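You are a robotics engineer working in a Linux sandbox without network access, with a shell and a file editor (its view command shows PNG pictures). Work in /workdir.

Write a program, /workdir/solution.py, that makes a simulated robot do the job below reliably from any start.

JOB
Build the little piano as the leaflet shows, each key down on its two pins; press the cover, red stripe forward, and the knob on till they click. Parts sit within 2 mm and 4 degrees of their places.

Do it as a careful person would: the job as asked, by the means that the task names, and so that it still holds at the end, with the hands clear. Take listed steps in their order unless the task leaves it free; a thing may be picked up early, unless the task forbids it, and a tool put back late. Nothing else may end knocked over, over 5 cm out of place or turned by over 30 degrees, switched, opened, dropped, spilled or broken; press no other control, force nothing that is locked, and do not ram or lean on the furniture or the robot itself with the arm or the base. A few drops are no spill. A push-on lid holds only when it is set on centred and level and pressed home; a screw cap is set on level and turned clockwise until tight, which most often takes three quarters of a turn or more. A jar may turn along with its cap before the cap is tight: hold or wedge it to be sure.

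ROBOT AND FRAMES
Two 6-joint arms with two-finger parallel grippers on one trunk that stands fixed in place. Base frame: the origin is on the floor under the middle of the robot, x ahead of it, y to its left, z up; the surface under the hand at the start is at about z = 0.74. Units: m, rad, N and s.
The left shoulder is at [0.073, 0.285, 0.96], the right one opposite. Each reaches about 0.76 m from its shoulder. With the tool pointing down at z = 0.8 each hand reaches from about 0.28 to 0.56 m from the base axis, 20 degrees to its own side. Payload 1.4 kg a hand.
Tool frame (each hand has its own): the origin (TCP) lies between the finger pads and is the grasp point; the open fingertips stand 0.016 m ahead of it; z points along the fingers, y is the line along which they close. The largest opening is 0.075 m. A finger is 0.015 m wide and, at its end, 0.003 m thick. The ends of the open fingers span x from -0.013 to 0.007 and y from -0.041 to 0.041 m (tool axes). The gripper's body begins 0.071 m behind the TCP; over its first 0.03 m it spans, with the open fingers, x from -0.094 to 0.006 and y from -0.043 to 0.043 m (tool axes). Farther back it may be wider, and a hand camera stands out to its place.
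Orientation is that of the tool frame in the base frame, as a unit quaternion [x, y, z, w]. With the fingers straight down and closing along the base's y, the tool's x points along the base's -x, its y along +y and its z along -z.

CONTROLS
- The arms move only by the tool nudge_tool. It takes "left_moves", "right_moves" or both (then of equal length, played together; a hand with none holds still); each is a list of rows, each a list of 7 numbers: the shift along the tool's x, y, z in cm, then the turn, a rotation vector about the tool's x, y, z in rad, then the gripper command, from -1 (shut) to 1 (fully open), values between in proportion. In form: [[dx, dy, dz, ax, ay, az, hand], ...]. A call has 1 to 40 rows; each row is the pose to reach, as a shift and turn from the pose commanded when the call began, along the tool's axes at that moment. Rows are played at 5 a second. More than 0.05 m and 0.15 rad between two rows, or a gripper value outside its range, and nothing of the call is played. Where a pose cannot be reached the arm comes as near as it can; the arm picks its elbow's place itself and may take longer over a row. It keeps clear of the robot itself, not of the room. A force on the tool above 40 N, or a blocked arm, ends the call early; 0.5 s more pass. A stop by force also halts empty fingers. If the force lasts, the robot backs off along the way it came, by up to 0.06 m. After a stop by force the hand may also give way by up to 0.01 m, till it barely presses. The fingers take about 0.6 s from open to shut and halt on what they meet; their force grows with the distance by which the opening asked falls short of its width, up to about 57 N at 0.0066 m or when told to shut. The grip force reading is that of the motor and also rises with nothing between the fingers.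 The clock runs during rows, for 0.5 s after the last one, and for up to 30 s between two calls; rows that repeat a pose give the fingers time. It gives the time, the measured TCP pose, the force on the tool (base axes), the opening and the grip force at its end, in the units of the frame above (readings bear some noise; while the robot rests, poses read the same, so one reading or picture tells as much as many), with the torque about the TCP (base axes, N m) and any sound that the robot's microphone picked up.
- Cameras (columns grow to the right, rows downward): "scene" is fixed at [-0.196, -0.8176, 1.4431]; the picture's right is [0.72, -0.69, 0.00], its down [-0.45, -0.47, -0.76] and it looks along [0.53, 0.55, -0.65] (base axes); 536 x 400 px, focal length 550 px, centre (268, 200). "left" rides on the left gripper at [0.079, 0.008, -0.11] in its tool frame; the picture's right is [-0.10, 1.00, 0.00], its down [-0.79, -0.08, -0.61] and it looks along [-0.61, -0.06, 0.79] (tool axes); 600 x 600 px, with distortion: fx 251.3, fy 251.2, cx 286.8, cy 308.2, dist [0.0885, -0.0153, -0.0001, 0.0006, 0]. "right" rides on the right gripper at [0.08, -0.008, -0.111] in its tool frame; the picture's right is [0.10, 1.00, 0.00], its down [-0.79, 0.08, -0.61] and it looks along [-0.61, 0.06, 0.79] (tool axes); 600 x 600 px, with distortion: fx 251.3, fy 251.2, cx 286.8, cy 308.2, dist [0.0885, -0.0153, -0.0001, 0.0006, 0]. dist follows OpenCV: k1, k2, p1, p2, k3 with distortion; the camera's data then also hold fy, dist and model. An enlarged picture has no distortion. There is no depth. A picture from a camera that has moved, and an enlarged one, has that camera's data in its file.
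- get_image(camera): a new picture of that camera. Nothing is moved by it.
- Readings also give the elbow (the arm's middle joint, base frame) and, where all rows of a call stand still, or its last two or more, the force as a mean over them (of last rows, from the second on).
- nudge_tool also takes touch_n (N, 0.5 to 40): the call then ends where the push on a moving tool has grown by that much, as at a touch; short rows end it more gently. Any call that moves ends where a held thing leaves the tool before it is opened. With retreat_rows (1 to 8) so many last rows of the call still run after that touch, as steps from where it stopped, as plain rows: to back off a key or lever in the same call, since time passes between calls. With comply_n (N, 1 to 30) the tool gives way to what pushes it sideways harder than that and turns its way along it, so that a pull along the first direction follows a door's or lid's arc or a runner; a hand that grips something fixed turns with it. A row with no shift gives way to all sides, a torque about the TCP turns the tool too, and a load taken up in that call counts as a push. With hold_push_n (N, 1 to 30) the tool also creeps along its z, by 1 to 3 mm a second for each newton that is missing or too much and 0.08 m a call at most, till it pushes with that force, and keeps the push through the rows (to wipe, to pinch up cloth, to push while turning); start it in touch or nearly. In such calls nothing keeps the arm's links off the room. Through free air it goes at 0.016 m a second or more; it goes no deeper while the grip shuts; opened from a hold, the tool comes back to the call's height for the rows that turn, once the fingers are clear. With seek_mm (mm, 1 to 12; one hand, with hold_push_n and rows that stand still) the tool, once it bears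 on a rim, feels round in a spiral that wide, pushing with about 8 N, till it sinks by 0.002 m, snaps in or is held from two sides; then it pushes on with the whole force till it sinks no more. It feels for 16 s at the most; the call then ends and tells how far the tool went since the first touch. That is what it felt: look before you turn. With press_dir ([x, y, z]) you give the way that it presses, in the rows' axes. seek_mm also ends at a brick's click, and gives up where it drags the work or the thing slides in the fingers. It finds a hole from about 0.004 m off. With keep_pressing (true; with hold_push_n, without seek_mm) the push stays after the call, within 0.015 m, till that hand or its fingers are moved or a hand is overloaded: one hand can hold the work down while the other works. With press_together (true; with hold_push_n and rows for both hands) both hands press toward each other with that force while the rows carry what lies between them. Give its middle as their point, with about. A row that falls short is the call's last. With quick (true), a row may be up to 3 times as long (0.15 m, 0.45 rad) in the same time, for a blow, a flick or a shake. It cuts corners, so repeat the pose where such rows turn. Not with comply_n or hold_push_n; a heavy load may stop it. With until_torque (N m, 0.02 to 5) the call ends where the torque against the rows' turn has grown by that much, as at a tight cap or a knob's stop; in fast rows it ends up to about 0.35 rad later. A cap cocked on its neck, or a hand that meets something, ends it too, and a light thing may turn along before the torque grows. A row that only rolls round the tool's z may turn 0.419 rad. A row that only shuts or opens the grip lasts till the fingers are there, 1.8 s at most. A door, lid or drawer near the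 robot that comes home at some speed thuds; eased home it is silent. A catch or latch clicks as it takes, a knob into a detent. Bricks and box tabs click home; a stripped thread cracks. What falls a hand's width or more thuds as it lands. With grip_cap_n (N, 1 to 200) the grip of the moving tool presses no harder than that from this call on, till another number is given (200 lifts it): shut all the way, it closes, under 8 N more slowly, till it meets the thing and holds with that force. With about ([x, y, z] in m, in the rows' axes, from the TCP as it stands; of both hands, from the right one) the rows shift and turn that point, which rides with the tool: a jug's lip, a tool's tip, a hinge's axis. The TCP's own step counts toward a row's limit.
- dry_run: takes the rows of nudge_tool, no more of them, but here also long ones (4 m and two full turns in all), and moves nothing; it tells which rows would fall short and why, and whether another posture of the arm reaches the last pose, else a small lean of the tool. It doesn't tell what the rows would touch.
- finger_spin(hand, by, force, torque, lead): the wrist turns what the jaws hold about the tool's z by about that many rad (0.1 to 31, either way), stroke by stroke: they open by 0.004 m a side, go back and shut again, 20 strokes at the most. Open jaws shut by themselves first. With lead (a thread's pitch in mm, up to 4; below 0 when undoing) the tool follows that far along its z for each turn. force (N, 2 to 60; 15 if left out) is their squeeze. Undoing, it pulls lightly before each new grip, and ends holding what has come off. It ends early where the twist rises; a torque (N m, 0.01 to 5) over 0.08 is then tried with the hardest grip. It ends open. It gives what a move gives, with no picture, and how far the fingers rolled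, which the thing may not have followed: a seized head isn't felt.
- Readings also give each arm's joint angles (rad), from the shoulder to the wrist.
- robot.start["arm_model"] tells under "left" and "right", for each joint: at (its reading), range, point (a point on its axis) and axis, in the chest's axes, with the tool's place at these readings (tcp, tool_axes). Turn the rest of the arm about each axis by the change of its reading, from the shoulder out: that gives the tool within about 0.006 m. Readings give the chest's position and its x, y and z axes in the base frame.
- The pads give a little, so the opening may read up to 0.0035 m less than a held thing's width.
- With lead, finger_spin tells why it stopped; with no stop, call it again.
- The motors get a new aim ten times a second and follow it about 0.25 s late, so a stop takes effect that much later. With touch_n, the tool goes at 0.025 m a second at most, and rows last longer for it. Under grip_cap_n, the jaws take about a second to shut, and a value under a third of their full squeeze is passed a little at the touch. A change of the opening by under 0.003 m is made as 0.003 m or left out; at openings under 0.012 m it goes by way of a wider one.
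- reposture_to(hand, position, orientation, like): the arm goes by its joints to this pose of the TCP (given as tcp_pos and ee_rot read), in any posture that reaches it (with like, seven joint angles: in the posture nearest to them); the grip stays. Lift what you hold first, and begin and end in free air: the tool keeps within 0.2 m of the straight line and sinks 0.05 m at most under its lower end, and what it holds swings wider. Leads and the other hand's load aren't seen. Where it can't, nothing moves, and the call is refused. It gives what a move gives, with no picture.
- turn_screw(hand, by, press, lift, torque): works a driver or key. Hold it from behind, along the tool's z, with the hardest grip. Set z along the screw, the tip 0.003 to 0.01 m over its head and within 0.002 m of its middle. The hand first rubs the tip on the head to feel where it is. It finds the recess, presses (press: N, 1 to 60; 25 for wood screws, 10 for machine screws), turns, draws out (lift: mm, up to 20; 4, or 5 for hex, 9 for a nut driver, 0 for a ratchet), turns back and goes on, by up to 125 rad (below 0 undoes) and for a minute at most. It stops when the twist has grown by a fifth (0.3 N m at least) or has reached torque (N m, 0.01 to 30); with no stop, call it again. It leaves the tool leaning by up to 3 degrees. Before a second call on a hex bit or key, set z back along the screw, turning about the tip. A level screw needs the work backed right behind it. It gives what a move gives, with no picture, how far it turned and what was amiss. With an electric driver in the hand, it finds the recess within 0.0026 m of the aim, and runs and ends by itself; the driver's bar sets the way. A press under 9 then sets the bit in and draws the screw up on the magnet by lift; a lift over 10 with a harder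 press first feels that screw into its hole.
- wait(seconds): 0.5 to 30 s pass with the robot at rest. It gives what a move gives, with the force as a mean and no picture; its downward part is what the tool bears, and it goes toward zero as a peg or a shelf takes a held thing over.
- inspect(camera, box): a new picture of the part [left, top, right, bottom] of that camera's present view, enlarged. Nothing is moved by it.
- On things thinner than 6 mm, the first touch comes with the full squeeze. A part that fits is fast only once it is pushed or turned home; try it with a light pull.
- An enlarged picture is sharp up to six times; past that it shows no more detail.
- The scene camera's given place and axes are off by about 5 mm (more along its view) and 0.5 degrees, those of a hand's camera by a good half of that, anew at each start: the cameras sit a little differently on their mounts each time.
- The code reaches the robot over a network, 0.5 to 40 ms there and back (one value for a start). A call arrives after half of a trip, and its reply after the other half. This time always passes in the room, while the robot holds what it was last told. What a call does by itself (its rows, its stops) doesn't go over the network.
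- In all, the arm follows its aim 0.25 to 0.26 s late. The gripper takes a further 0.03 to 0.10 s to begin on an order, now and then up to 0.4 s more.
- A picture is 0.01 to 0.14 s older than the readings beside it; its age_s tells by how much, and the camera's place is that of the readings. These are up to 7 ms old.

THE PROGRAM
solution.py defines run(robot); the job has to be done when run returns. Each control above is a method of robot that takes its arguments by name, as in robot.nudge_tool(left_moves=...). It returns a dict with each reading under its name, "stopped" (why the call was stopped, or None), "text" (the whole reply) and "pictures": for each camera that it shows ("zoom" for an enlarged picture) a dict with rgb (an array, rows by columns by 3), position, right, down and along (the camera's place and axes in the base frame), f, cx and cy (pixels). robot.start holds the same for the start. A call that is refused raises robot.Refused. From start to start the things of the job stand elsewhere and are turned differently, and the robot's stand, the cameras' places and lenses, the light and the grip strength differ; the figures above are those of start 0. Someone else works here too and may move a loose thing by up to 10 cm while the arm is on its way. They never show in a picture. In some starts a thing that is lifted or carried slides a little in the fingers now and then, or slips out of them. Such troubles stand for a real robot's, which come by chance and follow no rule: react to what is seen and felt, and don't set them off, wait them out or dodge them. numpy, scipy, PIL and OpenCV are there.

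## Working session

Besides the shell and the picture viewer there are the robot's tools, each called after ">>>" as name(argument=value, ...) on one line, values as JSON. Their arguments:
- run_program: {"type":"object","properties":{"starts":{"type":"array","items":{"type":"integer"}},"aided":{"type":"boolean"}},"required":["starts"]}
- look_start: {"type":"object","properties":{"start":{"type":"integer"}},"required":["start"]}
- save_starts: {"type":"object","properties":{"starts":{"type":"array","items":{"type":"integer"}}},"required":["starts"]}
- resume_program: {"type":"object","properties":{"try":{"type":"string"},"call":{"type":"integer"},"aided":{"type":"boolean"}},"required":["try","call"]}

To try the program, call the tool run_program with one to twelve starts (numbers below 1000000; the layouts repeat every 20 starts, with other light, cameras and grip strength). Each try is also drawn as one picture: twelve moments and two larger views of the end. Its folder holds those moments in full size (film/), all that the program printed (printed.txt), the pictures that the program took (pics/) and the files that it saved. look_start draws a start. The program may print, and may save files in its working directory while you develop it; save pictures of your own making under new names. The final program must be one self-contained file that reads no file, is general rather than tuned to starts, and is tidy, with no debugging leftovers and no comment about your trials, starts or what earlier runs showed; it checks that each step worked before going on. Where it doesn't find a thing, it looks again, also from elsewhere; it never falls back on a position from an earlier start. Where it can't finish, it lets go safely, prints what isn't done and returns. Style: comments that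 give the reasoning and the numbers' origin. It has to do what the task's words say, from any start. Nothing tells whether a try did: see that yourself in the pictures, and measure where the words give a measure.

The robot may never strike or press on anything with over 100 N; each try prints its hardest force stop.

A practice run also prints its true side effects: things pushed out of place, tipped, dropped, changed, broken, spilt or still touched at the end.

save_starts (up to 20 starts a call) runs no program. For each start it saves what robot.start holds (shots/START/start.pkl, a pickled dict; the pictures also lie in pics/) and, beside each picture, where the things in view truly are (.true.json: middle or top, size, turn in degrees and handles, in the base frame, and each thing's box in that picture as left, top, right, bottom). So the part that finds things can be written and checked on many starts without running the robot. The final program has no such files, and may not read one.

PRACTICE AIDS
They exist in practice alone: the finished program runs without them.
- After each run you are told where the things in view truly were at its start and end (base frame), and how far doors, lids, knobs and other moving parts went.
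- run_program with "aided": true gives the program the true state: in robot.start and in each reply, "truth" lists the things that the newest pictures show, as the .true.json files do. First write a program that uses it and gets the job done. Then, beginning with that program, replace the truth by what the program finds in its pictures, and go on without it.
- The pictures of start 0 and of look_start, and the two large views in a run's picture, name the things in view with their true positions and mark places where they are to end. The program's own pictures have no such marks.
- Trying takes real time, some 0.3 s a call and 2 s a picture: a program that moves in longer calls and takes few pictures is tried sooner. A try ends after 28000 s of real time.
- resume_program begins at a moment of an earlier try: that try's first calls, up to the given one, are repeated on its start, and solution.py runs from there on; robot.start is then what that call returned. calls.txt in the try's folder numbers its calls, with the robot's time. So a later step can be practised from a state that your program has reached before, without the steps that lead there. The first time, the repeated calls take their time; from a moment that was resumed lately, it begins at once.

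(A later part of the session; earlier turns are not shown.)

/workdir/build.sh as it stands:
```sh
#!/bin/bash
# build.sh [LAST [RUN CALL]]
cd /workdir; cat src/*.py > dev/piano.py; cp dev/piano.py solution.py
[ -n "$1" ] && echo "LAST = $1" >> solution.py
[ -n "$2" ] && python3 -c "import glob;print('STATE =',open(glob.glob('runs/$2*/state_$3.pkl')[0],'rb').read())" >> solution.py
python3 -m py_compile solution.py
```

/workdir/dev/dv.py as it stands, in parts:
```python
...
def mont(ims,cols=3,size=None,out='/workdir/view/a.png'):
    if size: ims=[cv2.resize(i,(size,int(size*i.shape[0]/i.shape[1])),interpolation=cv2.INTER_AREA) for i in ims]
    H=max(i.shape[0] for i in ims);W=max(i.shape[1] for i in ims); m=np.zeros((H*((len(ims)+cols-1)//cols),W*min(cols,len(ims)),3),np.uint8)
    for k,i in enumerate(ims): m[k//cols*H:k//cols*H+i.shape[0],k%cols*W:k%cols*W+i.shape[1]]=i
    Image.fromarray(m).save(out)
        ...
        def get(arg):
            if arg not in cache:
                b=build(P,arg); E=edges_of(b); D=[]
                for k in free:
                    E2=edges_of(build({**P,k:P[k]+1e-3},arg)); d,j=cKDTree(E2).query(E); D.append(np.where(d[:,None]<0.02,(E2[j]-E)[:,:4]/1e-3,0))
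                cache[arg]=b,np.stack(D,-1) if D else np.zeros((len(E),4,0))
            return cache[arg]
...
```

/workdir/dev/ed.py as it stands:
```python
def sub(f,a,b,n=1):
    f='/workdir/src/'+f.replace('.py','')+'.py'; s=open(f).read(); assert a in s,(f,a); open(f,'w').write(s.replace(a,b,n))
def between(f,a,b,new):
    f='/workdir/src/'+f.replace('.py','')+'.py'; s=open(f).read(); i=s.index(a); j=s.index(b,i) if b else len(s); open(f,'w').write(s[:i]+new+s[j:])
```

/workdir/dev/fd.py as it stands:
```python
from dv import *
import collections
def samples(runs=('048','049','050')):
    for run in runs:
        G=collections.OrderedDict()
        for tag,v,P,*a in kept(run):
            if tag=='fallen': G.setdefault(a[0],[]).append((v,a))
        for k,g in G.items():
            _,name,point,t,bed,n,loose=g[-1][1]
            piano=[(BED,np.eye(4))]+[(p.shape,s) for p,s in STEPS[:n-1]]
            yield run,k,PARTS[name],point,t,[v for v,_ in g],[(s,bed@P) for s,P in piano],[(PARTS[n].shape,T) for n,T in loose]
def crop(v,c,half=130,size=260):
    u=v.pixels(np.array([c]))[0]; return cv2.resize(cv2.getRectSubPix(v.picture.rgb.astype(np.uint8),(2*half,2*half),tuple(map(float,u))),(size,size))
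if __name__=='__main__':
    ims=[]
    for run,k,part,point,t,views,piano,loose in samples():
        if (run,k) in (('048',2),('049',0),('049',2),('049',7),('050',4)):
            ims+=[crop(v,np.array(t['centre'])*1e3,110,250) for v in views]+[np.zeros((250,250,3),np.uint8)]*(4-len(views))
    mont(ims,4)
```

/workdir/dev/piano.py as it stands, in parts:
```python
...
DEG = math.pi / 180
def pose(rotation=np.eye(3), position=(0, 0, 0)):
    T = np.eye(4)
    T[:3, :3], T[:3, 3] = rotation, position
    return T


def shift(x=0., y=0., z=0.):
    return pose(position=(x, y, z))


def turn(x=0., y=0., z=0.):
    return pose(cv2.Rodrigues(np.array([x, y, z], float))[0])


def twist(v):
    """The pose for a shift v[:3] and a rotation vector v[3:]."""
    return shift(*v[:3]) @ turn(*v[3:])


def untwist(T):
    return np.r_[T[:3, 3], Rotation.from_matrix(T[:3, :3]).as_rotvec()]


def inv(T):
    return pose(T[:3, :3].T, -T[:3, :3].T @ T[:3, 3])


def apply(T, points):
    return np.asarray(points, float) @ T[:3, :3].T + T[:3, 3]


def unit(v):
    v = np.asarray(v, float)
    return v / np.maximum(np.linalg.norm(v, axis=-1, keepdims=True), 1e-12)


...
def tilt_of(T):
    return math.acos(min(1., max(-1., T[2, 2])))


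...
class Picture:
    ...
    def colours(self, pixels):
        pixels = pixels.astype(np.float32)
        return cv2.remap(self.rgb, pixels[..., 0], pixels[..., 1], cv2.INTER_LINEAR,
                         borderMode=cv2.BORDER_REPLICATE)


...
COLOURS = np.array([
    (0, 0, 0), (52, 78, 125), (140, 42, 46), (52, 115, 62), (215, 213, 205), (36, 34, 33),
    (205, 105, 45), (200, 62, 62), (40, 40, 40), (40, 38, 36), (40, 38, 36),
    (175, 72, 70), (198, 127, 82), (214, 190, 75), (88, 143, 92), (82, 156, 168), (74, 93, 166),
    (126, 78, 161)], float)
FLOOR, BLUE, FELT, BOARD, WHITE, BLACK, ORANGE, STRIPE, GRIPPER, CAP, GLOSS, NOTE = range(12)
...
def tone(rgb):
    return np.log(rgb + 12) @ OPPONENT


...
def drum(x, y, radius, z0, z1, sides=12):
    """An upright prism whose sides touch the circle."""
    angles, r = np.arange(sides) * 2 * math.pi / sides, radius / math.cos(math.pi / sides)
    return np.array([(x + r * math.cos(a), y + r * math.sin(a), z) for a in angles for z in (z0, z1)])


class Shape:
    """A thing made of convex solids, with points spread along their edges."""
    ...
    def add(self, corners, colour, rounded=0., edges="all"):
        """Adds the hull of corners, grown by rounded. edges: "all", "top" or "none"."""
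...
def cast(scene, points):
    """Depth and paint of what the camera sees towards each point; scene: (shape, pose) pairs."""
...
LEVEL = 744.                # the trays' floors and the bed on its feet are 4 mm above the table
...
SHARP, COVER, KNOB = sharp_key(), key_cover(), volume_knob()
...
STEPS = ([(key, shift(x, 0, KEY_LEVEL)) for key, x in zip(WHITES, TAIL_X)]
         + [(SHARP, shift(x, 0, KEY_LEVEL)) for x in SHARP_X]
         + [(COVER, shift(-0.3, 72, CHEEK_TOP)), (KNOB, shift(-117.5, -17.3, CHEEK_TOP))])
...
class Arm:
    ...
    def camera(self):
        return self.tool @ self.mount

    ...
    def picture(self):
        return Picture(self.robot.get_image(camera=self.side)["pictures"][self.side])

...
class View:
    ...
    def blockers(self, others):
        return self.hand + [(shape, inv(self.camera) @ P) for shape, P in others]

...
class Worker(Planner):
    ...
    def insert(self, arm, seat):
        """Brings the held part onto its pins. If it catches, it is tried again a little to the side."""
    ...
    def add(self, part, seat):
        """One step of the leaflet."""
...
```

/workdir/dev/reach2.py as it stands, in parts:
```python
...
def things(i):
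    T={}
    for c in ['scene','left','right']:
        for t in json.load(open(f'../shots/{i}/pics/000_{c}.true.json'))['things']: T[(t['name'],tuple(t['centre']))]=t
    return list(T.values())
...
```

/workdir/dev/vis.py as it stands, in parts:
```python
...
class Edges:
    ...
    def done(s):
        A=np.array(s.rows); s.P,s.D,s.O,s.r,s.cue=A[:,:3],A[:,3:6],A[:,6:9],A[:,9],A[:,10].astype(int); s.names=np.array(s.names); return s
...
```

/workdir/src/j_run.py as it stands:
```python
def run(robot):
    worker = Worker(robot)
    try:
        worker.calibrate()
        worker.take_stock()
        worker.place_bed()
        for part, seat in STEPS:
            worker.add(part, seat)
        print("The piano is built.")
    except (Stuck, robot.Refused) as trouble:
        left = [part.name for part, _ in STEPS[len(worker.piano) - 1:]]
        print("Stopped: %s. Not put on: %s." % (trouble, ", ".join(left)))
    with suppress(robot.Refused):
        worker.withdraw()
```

View /workdir/view/a.png

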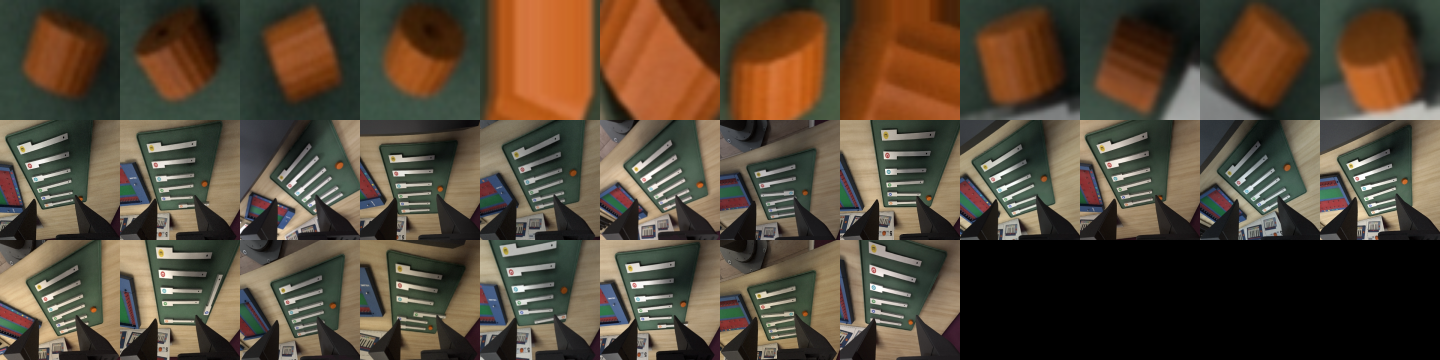

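```bash
cd /workdir/src; git init -q . 2>/dev/null; cp -r /workdir/src /tmp/src_before_recovery; rm -rf .git; mv j_run.py l_run.py; cat > j_fallen.py <<'E'
# ----------------------------------------------------------------------------------------
# Finding a part that has fallen and may lie any way up, on anything
# ----------------------------------------------------------------------------------------

TABLE = LEVEL - 4
FLOOR_COLOURS = np.array([(200, 170, 125), (135, 128, 98), (55, 75, 62)])      # the table and the trays
FOUND = 0.3                 # share of a part's outline that nothing else explains; chance gives under 0.2


def pin_shape():
    pins = Shape(9.)
    for part, seat in STEPS:
        for (x, y, z), height in zip(apply(seat, part.holes), part.pins):
            pins.add(drum(x, y, 2, 0, z + height, 4), WHITE, edges="none")
    return pins


PINS = pin_shape()


class Relief:
    """The height of the table and of the known things within 300 mm of a point, in cells of 2 mm."""

    def __init__(self, things, point):
        ticks, eye = np.arange(-300, 300, 2.), shift(*point[:2], 1e5) @ turn(x=math.pi)
        grid = np.stack(np.meshgrid(ticks, -ticks, [1e5 - LEVEL]), -1).reshape(-1, 3)
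        depth = cast([(shape, inv(eye) @ P) for shape, P in things], grid)[0]
        self.height = np.maximum(1e5 - depth, TABLE).reshape(300, 300)
        self.corner = point[:2] - 301

    def gaps(self, points):
        """How far points are above it."""
        x, y = np.moveaxis(np.clip((points[..., :2] - self.corner) / 2, 0, 299).astype(int), -1, 0)
        return points[..., 2] - self.height[y, x]


def unlikeness(tones, paint):
    """0 for tones that a paint can show, from deep shade to a lamp's glare, and 1 for quite other ones."""
    colour, side = divmod(paint, 2)
    shades, glares = ((0.25, 1.3), (0.2, 1.)), (0, 15, 35)
    if colour in (GLOSS, CAP, BLACK):
        shades, glares = ((0.3, 3.), (0.2, 2.)), (0,)
    elif colour == WHITE:
        shades, glares = ((0.45, 1.2), (0.18, 0.75)), (0,)
    elif colour in (FLOOR, BOARD):
        glares = (0,) if colour == FLOOR else (0, 20, 50, 100)
    usual = FLOOR_COLOURS if colour == FLOOR else COLOURS[[colour]]
    shown = tone(np.vstack([shade * usual + glare for shade in np.geomspace(*shades[side], 20) for glare in glares]))
    tolerance = np.r_[0.35, [0.11 + 0.25 * np.linalg.norm(shown[:, 1:], axis=1).mean()] * 2]
    return np.minimum(cKDTree(shown / tolerance).query(tones / tolerance, distance_upper_bound=1)[0], 1) ** 2


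class Evidence:
    """By how much each of a part's paints explains a picture better than the known things do."""

    CELLS = 360

    def __init__(self, view, picture, part, known):
        self.camera, self.picture = view.camera, picture
        tones, paint, _ = self.compare(view.picture, view.hand)
        colour_cast = np.median(tones[paint // 2 == GRIPPER], axis=0) * [0, 1, 1]       # the fingers are grey
        tones, paint, depth = self.compare(picture, view.blockers(known))
        tones -= colour_cast
        self.depth = np.where((paint < 0) | (paint // 2 == GRIPPER), 0, depth)
        expected = np.zeros(len(tones))
        for p in np.unique(paint[paint >= 0]):
            expected[paint == p] = unlikeness(tones[paint == p], p)
        self.gains = np.zeros((2 * len(COLOURS), len(tones)), np.float32)
        for colour, side in product({solid[3][0] // 2 for solid in part.shape.solids}, (0, 1)):
            self.gains[2 * colour + side] = expected - unlikeness(tones, 2 * colour + side)

    def compare(self, picture, things):
        """On a grid over the picture: its tones, and the paints (-1 outside) and depths of things."""
        self.low, self.cell = -picture.centre / picture.focal, picture.size / picture.focal / self.CELLS
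        u, v = (self.low + self.cell * (np.arange(self.CELLS)[:, None] + 0.5)).T
        rays = np.stack(np.meshgrid(u, v, [1.]), -1)[:, :, 0]
        pixels = picture.pixels(rays)
        depth, paint = cast(things, rays.reshape(-1, 3))
        inside = picture.inside(pixels, 2).ravel()
        return tone(picture.colours(pixels)).reshape(-1, 3), np.where(inside, paint, -1), depth

    def at(self, points, paints, slack):
        """The gains at points that lie no more than slack behind the known things."""
        points = apply(inv(self.camera), points)
        cells = (points[..., :2] / np.maximum(points[..., 2:], 1) - self.low) / self.cell
        i = np.clip(cells, 0, self.CELLS - 1).astype(int) @ (1, self.CELLS)
        return self.gains[paints, i] * (points[..., 2] < self.depth[i] + slack)


def skin(part):
    """Some 1000 points spread over a part, with their normals and colours, as seen along its six axes."""
    step, rows = math.sqrt(part.size @ np.roll(part.size, 1) / 600), []
    for x, y in ((0, 0), (180, 0), (90, 0), (-90, 0), (0, 90), (0, -90)):
        T = shift(z=5000) @ turn(x * DEG, y * DEG) @ shift(*-part.middle)
        ticks = [((np.arange(n) + 0.5) / n - 0.5) * size for size in np.abs(T[:2, :3]) @ part.size
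                 for n in [round(size / step)]]
        grid = np.stack(np.meshgrid(*ticks, [5000.]), -1).reshape(-1, 3)
        depth, paint = cast([(part.shape, T)], grid)
        points = apply(inv(T), grid * depth[:, None] / 5000)
        rows.append(np.c_[points, np.tile(-T[2, :3], (len(grid), 1)), paint // 2][paint > 1])
    rows = np.vstack(rows)
    return rows[:, :3], rows[:, 3:6], rows[:, 6].astype(int)


class Hunt:
    """The search for a part's pose in several views."""

    def __init__(self, part, relief):
        self.part, self.relief, self.evidence = part, relief, []
        self.points, self.normals, self.colours = skin(part)
        self.random = np.random.default_rng(0)
        self.axis = np.eye(3)[2] if part.round else part.long_axis

    def merit(self, poses):
        """For each pose, the mean gain over the part's outlines, less a cost if it floats or is sunk."""
        turns = poses[:, :3, :3].transpose(0, 2, 1)
        points, normals = self.points @ turns + poses[:, None, :3, 3], self.normals @ turns
        paints, total = 2 * self.colours + (normals[..., 2] < 0.5), 0
        for evidence in self.evidence:
            facing = np.maximum(normals @ unit(evidence.camera[:3, 3] - points.mean(1))[..., None], 0)[..., 0]
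            total += (facing * evidence.at(points, paints, 3)).sum(1) / (len(self.points) / 4)
        gaps = self.relief.gaps(points)
        return total / len(self.evidence) - 0.01 * np.maximum(gaps.min(1) - 5, 0) - 0.1 * np.maximum(-gaps - 1, 0).mean(1)

    def climb(self, T, scale, rounds):
        """Improves T by trying random moves and keeping the mean of the best. Gives (merit, pose)."""
        spread = scale * np.r_[3 + 5 * self.axis, (0.3, 0.3, 0.01) if self.part.round else 0.05 + 0.3 * self.axis]
        centre = shift(*self.part.middle)
        for _ in range(rounds):
            moves = self.random.normal(size=(60, 6)) * spread
            best = moves[np.argsort(self.merit(T @ centre @ [twist(move) for move in moves] @ inv(centre)))[-10:]]
            T, spread = T @ centre @ twist(best.mean(0)) @ inv(centre), (spread + best.std(0)) / 2
        return self.merit(T[None])[0], T

    def ways_round(self, bar):
        """The poses in which the part lies along the x axis of bar, each way up and either end first."""
        if self.part.round:
            turns = [turn(z=a) @ turn(y=90 * DEG) for a in np.arange(4) * 45 * DEG] + [np.eye(4)]
        else:
            turns = [turn(z=end) @ turn(x=roll) @ turn(z=-math.atan2(self.axis[1], self.axis[0]))
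                     for end in (0, math.pi) for roll in np.arange(4) * 90 * DEG]
        return [bar @ R @ shift(*-self.part.middle) for R in turns]

    def bars(self, point, radius, far):
        """The two lines of the part's length near point that have its colour best in all views."""
        paint = 2 * np.bincount(self.colours).argmax()

        def gain(points):
            gains = [np.maximum(e.at(points, paint, -4), e.at(points, paint + 1, -4)) for e in self.evidence]
            return np.mean(gains, axis=0) * (points[..., 2] > TABLE)

        ticks, count = np.arange(-radius, radius, 4.), 6000
        grid = np.stack(np.meshgrid(ticks + point[0], ticks + point[1], TABLE + np.arange(5, 80, 4.)), -1).reshape(-1, 3)
        grid = grid[grid[:, 0] < far]
        seeds = self.random.choice(grid[np.argsort(gain(grid))[-600:]], count)
        angles = self.random.uniform(0, math.pi, count), self.random.normal(0, 0.12, count)
        turns = Rotation.from_euler("ZY", np.transpose(angles)).as_matrix()
        along = turns[:, :, 0] * self.part.size.max()
        middles = seeds + along * self.random.uniform(-0.45, 0.45, (count, 1))
        scores = gain(middles[:, None] + along[:, None] * np.linspace(-0.47, 0.47, 20)[:, None]).mean(1)
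        first = scores.argmax()
        apart = np.linalg.norm(np.cross(middles - middles[first], turns[first, :, 0]), axis=1) > 15
        return [pose(turns[i], middles[i]) for i in (first, np.where(apart, scores, -1).argmax())]

    def best(self, bars):
        tried = sorted((self.climb(T, 1., 9) for bar in bars for T in self.ways_round(bar)), key=lambda t: -t[0])
        tried = [self.climb(T, 0.5, 14) for _, T in tried[:4]]
        self.tried = sorted(tried, key=lambda t: -t[0])  #D
        return max(tried, key=lambda t: t[0])


E
cd ..; ./build.sh; cd dev; cat > t51.py <<'E'
from fd import *
def overlay(v, part, T, c, half=110, size=220):
    im = v.picture.rgb.astype(np.uint8).copy()
    X = apply(T, part.shape.edges[:, :3]); Y = apply(inv(v.camera), X)
    vis = cast([(part.shape, inv(v.camera) @ T)], Y)[0] > Y[:, 2] - 1
    for u in v.pixels(X[vis]).round().astype(int):
        if 0 <= u[0] < 600 and 0 <= u[1] < 600: im[u[1], u[0]] = (0, 255, 0)
    u = v.pixels(np.array([c]))[0]; return cv2.resize(cv2.getRectSubPix(im, (2 * half, 2 * half), tuple(map(float, u))), (size, size))
if __name__ == '__main__':
    ims = []; done = {}
    for run, k, part, point, t, views, piano, loose in samples():
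        t0 = time.time(); c = np.array(t['centre']) * 1e3 + {'048': (-12, -2, 0), '049': (-11, -4, 0), '050': (-10, 11, 0)}[run]
        known = piano + loose + done.get(run, [])
        h = Hunt(part, Relief(known, point)); h.evidence = [Evidence(v, v.picture, part, known) for v in views]
        s, T = h.best(h.bars(point, 150, 520)); done.setdefault(run, []).append((part.shape, T)); dt = time.time() - t0
        known = known + [(part.shape, T)]
        h2 = Hunt(part, Relief(known, point)); h2.evidence = [Evidence(v, v.picture, part, known) for v in views]
        s2 = h2.best(h2.bars(point, 150, 520)[:1])[0] if len(sys.argv) > 1 else 0
        print(run, k, part.name, 'err', (apply(T, part.middle) - c).round(), 'tilt', t['tilt'], round(tilt_of(T) / DEG), 'yaw', t['yaw'], round(math.degrees(math.atan2(T[1, 0], T[0, 0]))), ' '.join('%.2f/%d' % (f[0], np.linalg.norm(untwist(inv(T) @ f[1])[3:]) / DEG) for f in h.tried), 'chance %.2f' % s2, round(dt))
        ims.append(overlay(views[0], part, T, c, 100, 200))
    mont(ims, 7)
E
python3 t51.py x
```

```text
048 0 sharp err [ -34. -242.   22.] tilt 0 52 yaw -85.0 48 -0.01/0 -0.11/130 -0.12/130 -0.15/136 chance -0.11 7
048 1 sharp err [-0. -2. -1.] tilt 0 8 yaw -88.0 -88 0.10/0 0.10/0 0.09/0 0.09/1 chance 0.17 6
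048 2 sharp err [ 2.  3. -1.] tilt 0 6 yaw -87.0 -88 0.58/0 0.58/0 0.58/178 0.55/179 chance 0.21 6
048 3 sharp err [ 0. -0. -1.] tilt 0 3 yaw -88.0 -88 0.28/0 0.26/179 0.25/174 0.25/178 chance 0.22 6
048 4 sharp err [ 2.  2. -1.] tilt 3 3 yaw -87.0 -87 0.36/0 0.36/0 0.32/178 0.32/179 chance 0.06 6
048 5 cover err [ 1. -1. -3.] tilt 4 5 yaw -64.0 -65 1.02/0 1.02/1 1.02/1 1.02/0 chance -0.13 7
048 6 knob err [-1.  1. -2.] tilt 89 96 yaw -114.0 -152 0.60/0 0.59/178 0.59/178 0.58/179 chance -0.27 6
049 0 F err [2. 1. 1.] tilt 89 91 yaw -1.0 22 0.68/0 0.67/0 0.64/179 0.63/179 chance 0.23 7
049 1 G err [1. 1. 2.] tilt 0 12 yaw -44.0 -45 0.41/0 0.40/0 0.36/177 0.36/177 chance 0.12 7
049 2 A err [ 3.  0. -0.] tilt 89 173 yaw -92.0 170 0.58/0 0.58/83 0.56/96 0.54/178 chance -0.06 6
049 3 B err [-1. -0.  2.] tilt 0 5 yaw -99.0 -99 0.67/0 0.67/0 0.51/85 0.51/82 chance 0.22 6
049 4 top C err [-2. -1.  2.] tilt 6 6 yaw -135.0 -135 0.69/0 0.69/0 0.67/179 0.67/179 chance 0.08 8
049 5 sharp err [-0. -6.  6.] tilt 90 31 yaw 87.0 -94 0.16/0 0.16/0 0.16/10 0.16/11 chance 0.18 8
049 6 sharp err [ 1. -3. -0.] tilt 0 5 yaw -89.0 -89 -0.12/0 -0.13/179 -0.14/179 -0.14/179 chance -0.27 7
049 7 knob err [3. 4. 1.] tilt 89 85 yaw 123.0 -107 0.49/0 0.48/2 0.47/6 0.46/146 chance -0.15 5
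049 8 cover err [-1. -4.  5.] tilt 0 173 yaw -91.0 -94 0.82/0 0.78/1 0.76/179 0.69/178 chance 0.01 7
050 0 C err [ 2. -1.  1.] tilt 39 40 yaw -85.0 -85 0.62/0 0.62/0 0.62/1 0.57/57 chance 0.35 5
050 1 D err [-2.  1.  3.] tilt 180 174 yaw 76.0 77 0.54/0 0.54/0 0.50/66 0.49/113 chance 0.07 5
050 2 E err [-9. -1.  2.] tilt 0 4 yaw 1.0 2 0.68/0 0.68/0 0.58/95 0.56/82 chance 0.14 7
050 3 top C err [ 6. -2.  1.] tilt 0 1 yaw -90.0 -88 0.68/0 0.67/178 0.67/177 0.67/179 chance 0.20 7
050 4 sharp err [ 5. -1. -1.] tilt 60 63 yaw -80.0 -72 0.44/0 0.43/0 0.39/62 0.38/61 chance 0.23 6
050 5 sharp err [10. -1. -1.] tilt 0 6 yaw -94.0 -94 0.20/0 0.20/1 0.18/177 0.17/179 chance 0.15 6
050 6 sharp err [11. -2. -2.] tilt 0 3 yaw -90.0 -88 0.08/0 0.07/0 0.07/2 0.07/3 chance 0.15 7
050 7 knob err [-6.  1.  1.] tilt 89 82 yaw -88.0 173 0.66/0 0.65/5 0.63/177 0.60/146 chance -0.24 5
050 8 cover err [ 9.  2. -2.] tilt 174 173 yaw -80.0 101 1.10/0 1.10/179 1.08/178 1.05/48 chance -0.08 7
```

```bash
cd /workdir/dev; python3 - <<'E'
from ed import *
between('j_fallen','def unlikeness','def skin','''def unlikeness(tones, paint):
    """0 for tones that a paint can show, from deep shade to a lamp's glare, and 1 for quite other ones."""
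    colour, side = divmod(paint, 2)
    shades, glares = ((0.25, 1.3), (0.2, 1.)), (-15, 0, 15, 35) + (60, 100) * (colour == BOARD)
    if colour in (GLOSS, CAP, BLACK):
        shades, glares = ((0.3, 3.), (0.2, 2.)), (0,)
    elif colour == WHITE:
        shades, glares = ((0.45, 1.2), (0.18, 0.75)), (0,)
    shown = tone(np.maximum([shade * COLOURS[colour] + glare for shade in np.geomspace(*shades[side], 20)
                             for glare in glares], 0))
    tolerance = np.r_[0.35, [0.11 + 0.25 * np.linalg.norm(shown[:, 1:], axis=1).mean()] * 2]
    return np.minimum(cKDTree(shown / tolerance).query(tones / tolerance, distance_upper_bound=1)[0], 1) ** 2


def unlike_floor(tones, floor, reach):
    """The same for the floor, which is whatever a quarter of the floor pixels at reach around look like."""
    padded = np.pad(np.where(floor[..., None], tones, 9), ((reach, reach), (reach, reach), (0, 0)), constant_values=9)
    costs = []
    for angle in np.arange(16) * math.pi / 8:
        x, y = round(reach * (1 + math.cos(angle))), round(reach * (1 + math.sin(angle)))
        step = tones - padded[y:y + len(tones), x:x + len(tones)]
        step[..., 0] -= np.clip(step[..., 0], -0.4, 0.15)       # shadows
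        costs.append(((step / (0.35, 0.14, 0.14)) ** 2).sum(2))
    return np.minimum(np.sort(costs, axis=0)[3], 1)


class Evidence:
    """By how much each of a part's paints explains a view better than the known things do."""

    CELLS, SPAN = 380, 1.1          # a grid over the picture, and the tangent of half its angle

    def __init__(self, view, part, known):
        self.camera, ticks = view.camera, np.linspace(-self.SPAN, self.SPAN, self.CELLS)
        rays = np.stack(np.meshgrid(ticks, ticks, [1.]), -1)[:, :, 0]
        depth, paint = (a.reshape(rays.shape[:2]) for a in cast(view.blockers(known), rays.reshape(-1, 3)))
        pixels = view.picture.pixels(rays)
        tones, inside = tone(view.picture.colours(pixels)), view.picture.inside(pixels, 2)
        tones[..., 1:] -= np.median(tones[inside & (paint // 2 == GRIPPER)], axis=0)[1:]       # the fingers are grey
        self.depth = depth * (inside & (paint // 2 != GRIPPER))
        expected = unlike_floor(tones, inside & (paint == 2 * FLOOR), round(10 + 1.2 * np.sort(part.size)[1]))
        for p in np.unique(paint[paint != 2 * FLOOR]):
            expected[paint == p] = unlikeness(tones[paint == p], p)
        self.gains = np.zeros((2 * len(COLOURS), *paint.shape), np.float32)
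        colours = list(dict.fromkeys(solid[3][0] // 2 for solid in part.shape.solids))
        for colour, side in product(colours, (0, 1)):
            gain = expected - unlikeness(tones, 2 * colour + side)
            if colour == STRIPE or colour >= NOTE:      # small, but it tells which way is up
                gain += 2 * (gain - self.gains[2 * colours[0] + side])
            self.gains[2 * colour + side] = gain

    def at(self, points, paints, slack):
        """The gains at points that lie no more than slack behind the known things."""
        points = apply(inv(self.camera), points)
        cells = (points[..., :2] / np.maximum(points[..., 2:], 1) / self.SPAN + 1) * (self.CELLS - 1) / 2
        x, y = np.moveaxis(np.clip(cells + 0.5, 0, self.CELLS - 1).astype(int), -1, 0)
        return self.gains[paints, y, x] * (points[..., 2] < self.depth[y, x] + slack)


''')
sub('j_fallen','FLOOR_COLOURS = np.array([(200, 170, 125), (135, 128, 98), (55, 75, 62)])      # the table and the trays\n','')
E
sed -i 's/Evidence(v, v.picture, part/Evidence(v, part/g' t51.py; cd ..; ./build.sh; cd dev; python3 t51.py x
```

```text
Traceback (most recent call last):
  File "/workdir/dev/t51.py", line 14, in <module>
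    h = Hunt(part, Relief(known, point)); h.evidence = [Evidence(v, part, known) for v in views]
                                                        ~~~~~~~~^^^^^^^^^^^^^^^^
  File "/workdir/dev/piano.py", line 1900, in __init__
    expected[paint == p] = unlikeness(tones[paint == p], p)
                           ~~~~~~~~~~^^^^^^^^^^^^^^^^^^^^^^
  File "/workdir/dev/piano.py", line 1862, in unlikeness
    shades, glares = ((0.25, 1.3), (0.2, 1.)), (-15, 0, 15, 35) + (60, 100) * (colour == BOARD)
                                                                  ~~~~~~~~~~^~~~~~~~~~~~~~~~~~~
TypeError: can't multiply sequence by non-int of type 'numpy.bool'
```

```bash
cd /workdir; sed -i 's/colour, side = divmod(paint, 2)/colour, side = divmod(int(paint), 2)/' src/j_fallen.py; ./build.sh; cd dev; python3 t51.py x
```

```text
048 0 sharp err [-3. -5.  0.] tilt 0 3 yaw -85.0 -85 0.22/0 0.22/0 0.22/1 0.19/172 chance -0.22 7
048 1 sharp err [-0. -2. -1.] tilt 0 5 yaw -88.0 -88 0.31/0 0.31/0 0.31/0 0.31/0 chance -0.04 7
048 2 sharp err [ 2.  2. -1.] tilt 0 5 yaw -87.0 -88 0.58/0 0.56/179 0.55/179 0.54/177 chance 0.03 7
048 3 sharp err [ 0. -0. -1.] tilt 0 4 yaw -88.0 -88 0.27/0 0.25/174 0.24/179 0.23/177 chance 0.03 6
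048 4 sharp err [ 1.  1. -1.] tilt 3 3 yaw -87.0 -88 0.35/0 0.33/178 0.31/179 0.30/179 chance 0.06 7
048 5 cover err [ 2. -3. -1.] tilt 4 6 yaw -64.0 -64 1.28/0 1.28/2 1.27/0 0.94/179 chance -0.18 7
048 6 knob err [-1.  1. -2.] tilt 89 77 yaw -114.0 -153 0.82/0 0.80/16 0.79/21 0.79/22 chance -0.03 5
049 0 F err [2. 1. 1.] tilt 89 90 yaw -1.0 4 0.70/0 0.70/0 0.62/178 0.62/178 chance 0.29 5
049 1 G err [1. 2. 2.] tilt 0 13 yaw -44.0 -45 0.49/0 0.49/0 0.37/179 0.37/179 chance 0.09 4
049 2 A err [ 2.  1. -1.] tilt 89 81 yaw -92.0 -36 0.57/0 0.57/0 0.54/96 0.52/138 chance -0.04 6
049 3 B err [-1.  0.  2.] tilt 0 4 yaw -99.0 -99 0.70/0 0.69/2 0.50/82 0.50/100 chance 0.21 6
049 4 top C err [-2. -1.  2.] tilt 6 11 yaw -135.0 -136 0.60/0 0.52/174 0.51/145 0.50/179 chance -0.48 7
049 5 sharp err [ 0. -1.  1.] tilt 90 88 yaw 87.0 -40 0.37/0 0.36/178 0.34/159 0.33/146 chance 0.08 6
049 6 sharp err [-1. -2. -2.] tilt 0 5 yaw -89.0 -90 0.21/0 0.21/179 0.20/179 0.20/179 chance -0.31 7
049 7 knob err [ 3.  3. -1.] tilt 89 84 yaw 123.0 -143 0.83/0 0.83/106 0.83/120 0.82/136 chance 0.07 4
049 8 cover err [-2. -3.  7.] tilt 0 173 yaw -91.0 -94 0.79/0 0.79/179 0.76/16 0.73/179 chance -0.03 7
050 0 C err [ 2. -1.  1.] tilt 39 40 yaw -85.0 -85 0.63/0 0.63/0 0.63/0 0.54/50 chance 0.17 7
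050 1 D err [-1.  1.  2.] tilt 180 173 yaw 76.0 77 0.57/0 0.57/0 0.57/0 0.53/67 chance -0.08 7
050 2 E err [-9. -2.  2.] tilt 0 3 yaw 1.0 2 0.82/0 0.82/1 0.61/93 0.60/84 chance 0.10 6
050 3 top C err [ 6. -2.  1.] tilt 0 1 yaw -90.0 -89 0.74/0 0.65/177 0.65/179 0.60/179 chance 0.21 7
050 4 sharp err [ 6. -1. -1.] tilt 60 58 yaw -80.0 -76 0.41/0 0.39/42 0.38/58 0.38/58 chance 0.08 6
050 5 sharp err [ 9.  1. -4.] tilt 0 2 yaw -94.0 -92 0.48/0 0.48/1 0.46/178 0.45/176 chance -0.02 7
050 6 sharp err [ 9. -1. -2.] tilt 0 4 yaw -90.0 -88 0.31/0 0.29/177 0.29/177 0.28/175 chance -0.18 7
050 7 knob err [-6.  1.  1.] tilt 89 76 yaw -88.0 147 0.85/0 0.85/3 0.85/4 0.82/19 chance -0.16 5
050 8 cover err [11.  1. -3.] tilt 174 174 yaw -80.0 -77 1.16/0 1.16/179 1.15/178 1.15/5 chance -0.03 8
```

```bash
cd /workdir/dev; cat > t52.py <<'E'
from fd import *
ims=[]
sel=[tuple(a.split('/')) for a in sys.argv[1:]]
for run,k,part,point,t,views,piano,loose in samples():
    if (run[1:],str(k)) not in sel: continue
    c = np.array(t['centre']) * 1e3 + {'048': (-12, -2, 0), '049': (-11, -4, 0), '050': (-10, 11, 0)}[run]
    for v in views:
        e=Evidence(v,part,piano+loose); main=2*(STRIPE if part is COVER else GLOSS)
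        ticks=np.linspace(-e.SPAN,e.SPAN,e.CELLS); rays=np.stack(np.meshgrid(ticks,ticks,[1.]),-1)[:,:,0]
        p=apply(inv(v.camera),c); u=tuple(map(float,(p[:2]/p[2]/e.SPAN+1)*e.CELLS/2))
        f=lambda im: cv2.resize(cv2.getRectSubPix(im,(120,120),u),(180,180))
        ims.append(f(v.picture.colours(v.picture.pixels(rays)).astype(np.uint8)))
        g=np.clip(e.gains[main],-1,1); ims.append(f((np.dstack([np.maximum(-g,0)*.5,np.maximum(g,0),0*g])*255).astype(np.uint8)))
mont(ims,8)
E
python3 t52.py 48/0 49/6 49/8 48/3
```

```text
(no output)
```

View /workdir/view/a.png

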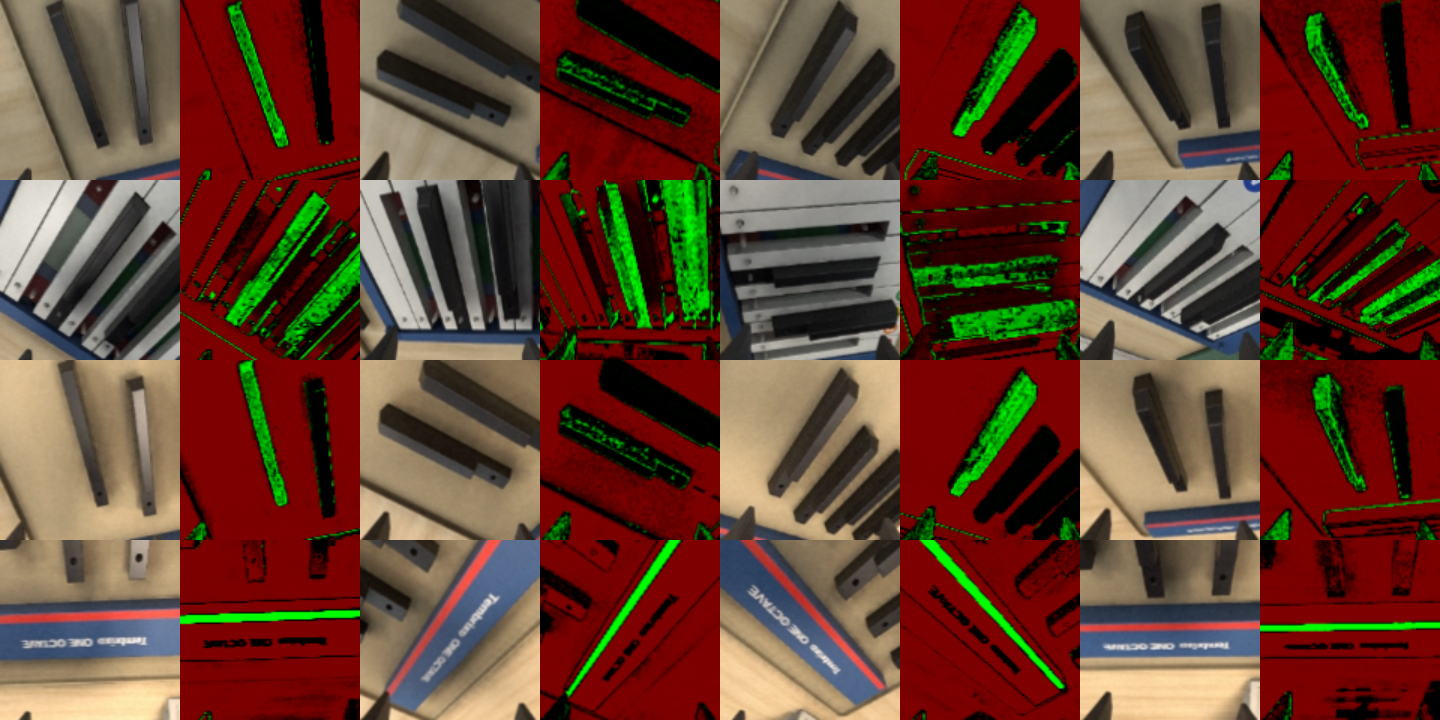

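```bash
cd /workdir/dev; python3 - <<'E'
from ed import *
sub('j_fallen','''    tolerance = np.r_[0.35, [0.11 + 0.25 * np.linalg.norm(shown[:, 1:], axis=1).mean()] * 2]
''','''    hues = 0.19 if colour in (GLOSS, CAP) else 0.11 + 0.25 * np.linalg.norm(shown[:, 1:], axis=1).mean()
    tolerance = np.array([0.35, hues, hues])
''')
between('j_fallen','    def ways_round','    def bars','''    def ways_round(self, T):
        """The poses in which the part fills about the same room as at T."""
        if self.part.round:
            middle = shift(*apply(T, self.part.middle))
            turns = [middle @ turn(z=a) @ turn(y=90 * DEG) for a in np.arange(4) * 45 * DEG] + [middle]
        else:
            turns = [T @ shift(*self.part.middle) @ turn(z=end) @ turn(*roll * self.axis)
                     for end in (0, math.pi) for roll in np.arange(4) * 90 * DEG]
        return [P @ shift(*-self.part.middle) for P in turns]

''')
sub('j_fallen','''        return [pose(turns[i], middles[i]) for i in (first, np.where(apart, scores, -1).argmax())]
''','''        along_x = turn(z=-math.atan2(self.axis[1], self.axis[0])) @ shift(*-self.part.middle)
        return [pose(turns[i], middles[i]) @ along_x for i in (first, np.where(apart, scores, -1).argmax())]
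''')
sub('j_fallen','''        """The two lines of the part's length near point that have its colour best in all views."""''','''        """Rough poses: along the two lines near point that have the part's colour best in all views."""''')
E
sed -i 's/s, T = h.best(h.bars(point, 150, 520));/s, T = h.best([h.best(h.bars(point, 150, 520))[1]]);/' t51.py; cd ..; ./build.sh; cd dev; python3 t51.py x
```

```text
048 0 sharp err [-2. -4.  1.] tilt 0 2 yaw -85.0 -86 0.46/0 0.46/1 0.46/0 0.43/177 chance -0.08 8
048 1 sharp err [-0. -1. -1.] tilt 0 8 yaw -88.0 -89 0.52/0 0.46/179 0.45/179 0.44/179 chance -0.02 10
048 2 sharp err [ 2.  2. -1.] tilt 0 5 yaw -87.0 -88 0.74/0 0.74/179 0.72/60 0.72/119 chance 0.09 10
048 3 sharp err [1. 6. 7.] tilt 0 56 yaw -88.0 -83 0.40/0 0.40/13 0.38/131 0.37/158 chance 0.29 11
048 4 sharp err [ 2. -4. -9.] tilt 3 116 yaw -87.0 -88 0.44/0 0.43/179 0.43/178 0.42/179 chance 0.12 8
048 5 cover err [ 1. -3. -1.] tilt 4 5 yaw -64.0 -64 1.28/0 1.28/0 0.95/174 0.95/178 chance -0.20 9
048 6 knob err [-1.  0. -1.] tilt 89 103 yaw -114.0 180 0.82/0 0.80/179 0.76/83 0.75/115 chance -0.06 7
049 0 F err [2. 1. 1.] tilt 89 90 yaw -1.0 7 0.71/0 0.62/177 0.62/177 0.61/179 chance 0.28 8
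049 1 G err [1. 2. 2.] tilt 0 13 yaw -44.0 -45 0.49/0 0.37/179 0.32/87 0.30/177 chance 0.10 8
049 2 A err [2. 2. 1.] tilt 89 83 yaw -92.0 -48 0.58/0 0.54/94 0.53/136 0.52/179 chance -0.07 8
049 3 B err [-1.  0.  1.] tilt 0 5 yaw -99.0 -99 0.70/0 0.50/99 0.50/80 0.49/171 chance 0.23 8
049 4 top C err [-1. -1.  2.] tilt 6 8 yaw -135.0 -135 0.59/0 0.52/175 0.51/143 0.51/179 chance -0.23 9
049 5 sharp err [-1. -5. -1.] tilt 90 92 yaw 87.0 76 0.67/0 0.67/172 0.66/170 0.66/7 chance 0.26 8
049 6 sharp err [-2. -3. -2.] tilt 0 2 yaw -89.0 -89 0.44/0 0.43/2 0.42/178 0.42/178 chance -0.25 9
049 7 knob err [ 3.  4. -0.] tilt 89 26 yaw 123.0 2 0.83/0 0.83/135 0.82/99 0.81/100 chance 0.07 6
049 8 cover err [ 2. -4.  0.] tilt 0 3 yaw -91.0 -91 1.25/0 0.93/178 0.93/179 0.88/179 chance -0.02 8
050 0 C err [ 2. -1.  1.] tilt 39 38 yaw -85.0 -85 0.62/0 0.54/52 0.53/176 0.51/179 chance 0.17 8
050 1 D err [-1.  1.  2.] tilt 180 173 yaw 76.0 77 0.57/0 0.53/67 0.49/90 0.47/179 chance 0.05 9
050 2 E err [-9. -2.  2.] tilt 0 3 yaw 1.0 2 0.82/0 0.61/94 0.61/179 0.60/83 chance 0.06 8
050 3 top C err [ 6. -2.  1.] tilt 0 1 yaw -90.0 -88 0.74/0 0.65/178 0.65/179 0.59/179 chance 0.21 9
050 4 sharp err [ 5. -1. -1.] tilt 60 66 yaw -80.0 -72 0.73/0 0.72/2 0.64/61 0.62/168 chance 0.33 8
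050 5 sharp err [10.  4. -8.] tilt 0 92 yaw -94.0 -139 0.75/0 0.75/1 0.73/178 0.73/177 chance -0.08 8
050 6 sharp err [ 10.   5. -20.] tilt 0 155 yaw -90.0 -87 0.43/0 0.42/178 0.41/175 0.41/177 chance 0.03 8
050 7 knob err [-6.  0.  1.] tilt 89 103 yaw -88.0 170 0.82/0 0.81/18 0.80/93 0.79/98 chance -0.26 6
050 8 cover err [11.  1. -3.] tilt 174 174 yaw -80.0 -77 1.16/0 1.16/179 1.12/179 1.12/49 chance -0.03 9
```

```bash
cd /workdir; sed -i 's/hues = 0.19 if/hues = 0.14 if/' src/j_fallen.py; python3 - <<'E'
import sys; sys.path.insert(0,'dev')
from ed import *
sub('j_fallen','''        gaps = self.relief.gaps(points)
        return total / len(self.evidence) - 0.01 * np.maximum(gaps.min(1) - 5, 0) - 0.1 * np.maximum(-gaps - 1, 0).mean(1)
''','''        gaps = self.relief.gaps(points)
        floating, sunk = np.maximum(np.quantile(gaps, 0.1, axis=1) - 4, 0), np.maximum(-gaps - 1, 0).mean(1)
        return total / len(self.evidence) - 0.005 * floating - 0.1 * sunk
''')
E
./build.sh; cd dev; python3 t51.py | grep -E "sharp|knob|err.*tilt [1-9]"
```

```text
048 0 sharp err [-3. -5. -0.] tilt 0 3 yaw -85.0 -86 0.29/0 0.28/0 0.28/1 0.26/176 chance 0.00 9
048 1 sharp err [-0. -2. -1.] tilt 0 7 yaw -88.0 -88 0.37/0 0.37/0 0.31/179 0.31/179 chance 0.00 9
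048 2 sharp err [ 2.  2. -1.] tilt 0 5 yaw -87.0 -88 0.64/0 0.64/179 0.62/179 0.60/61 chance 0.00 8
048 3 sharp err [1. 0. 1.] tilt 0 6 yaw -88.0 -88 0.32/0 0.29/177 0.29/179 0.29/179 chance 0.00 9
048 4 sharp err [ 1.  1. -1.] tilt 3 3 yaw -87.0 -88 0.38/0 0.36/173 0.35/179 0.34/179 chance 0.00 8
048 5 cover err [ 2. -3. -2.] tilt 4 6 yaw -64.0 -64 1.28/0 1.28/0 0.95/178 0.95/178 chance 0.00 7
048 6 knob err [-1.  0. -1.] tilt 89 103 yaw -114.0 179 0.82/0 0.80/179 0.76/86 0.76/85 chance 0.00 7
049 0 F err [2. 1. 1.] tilt 89 89 yaw -1.0 1 0.69/0 0.61/178 0.60/176 0.58/179 chance 0.00 9
049 2 A err [ 2.  1. -1.] tilt 89 81 yaw -92.0 -40 0.54/0 0.53/96 0.52/179 0.52/179 chance 0.00 8
049 4 top C err [-1. -1. -1.] tilt 6 9 yaw -135.0 -135 0.56/0 0.50/179 0.50/140 0.50/179 chance 0.00 10
049 5 sharp err [ 0. -0. -0.] tilt 90 91 yaw 87.0 38 0.45/0 0.45/177 0.44/12 0.43/149 chance 0.00 9
049 6 sharp err [ 0. -3. -0.] tilt 0 2 yaw -89.0 -90 0.27/0 0.27/0 0.26/177 0.24/179 chance 0.00 9
049 7 knob err [ 3.  4. -2.] tilt 89 27 yaw 123.0 1 0.83/0 0.82/138 0.82/101 0.82/101 chance 0.00 7
050 0 C err [ 2. -1.  0.] tilt 39 38 yaw -85.0 -85 0.59/0 0.53/59 0.50/178 0.49/148 chance 0.00 8
050 1 D err [-1.  1.  2.] tilt 180 173 yaw 76.0 77 0.57/0 0.53/67 0.49/88 0.48/179 chance 0.00 9
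050 4 sharp err [ 5. -1. -2.] tilt 60 68 yaw -80.0 -69 0.51/0 0.51/8 0.47/67 0.44/161 chance 0.00 9
050 5 sharp err [ 9.  2. -5.] tilt 0 1 yaw -94.0 -93 0.55/0 0.55/178 0.53/89 0.51/179 chance 0.00 9
050 6 sharp err [10. -1. -2.] tilt 0 4 yaw -90.0 -88 0.33/0 0.33/176 0.32/178 0.31/179 chance 0.00 9
050 7 knob err [-5.  1.  0.] tilt 89 104 yaw -88.0 172 0.81/0 0.80/14 0.79/90 0.76/88 chance 0.00 7
050 8 cover err [11.  2. -3.] tilt 174 174 yaw -80.0 102 1.16/0 1.15/179 1.12/49 1.11/179 chance 0.00 9
```

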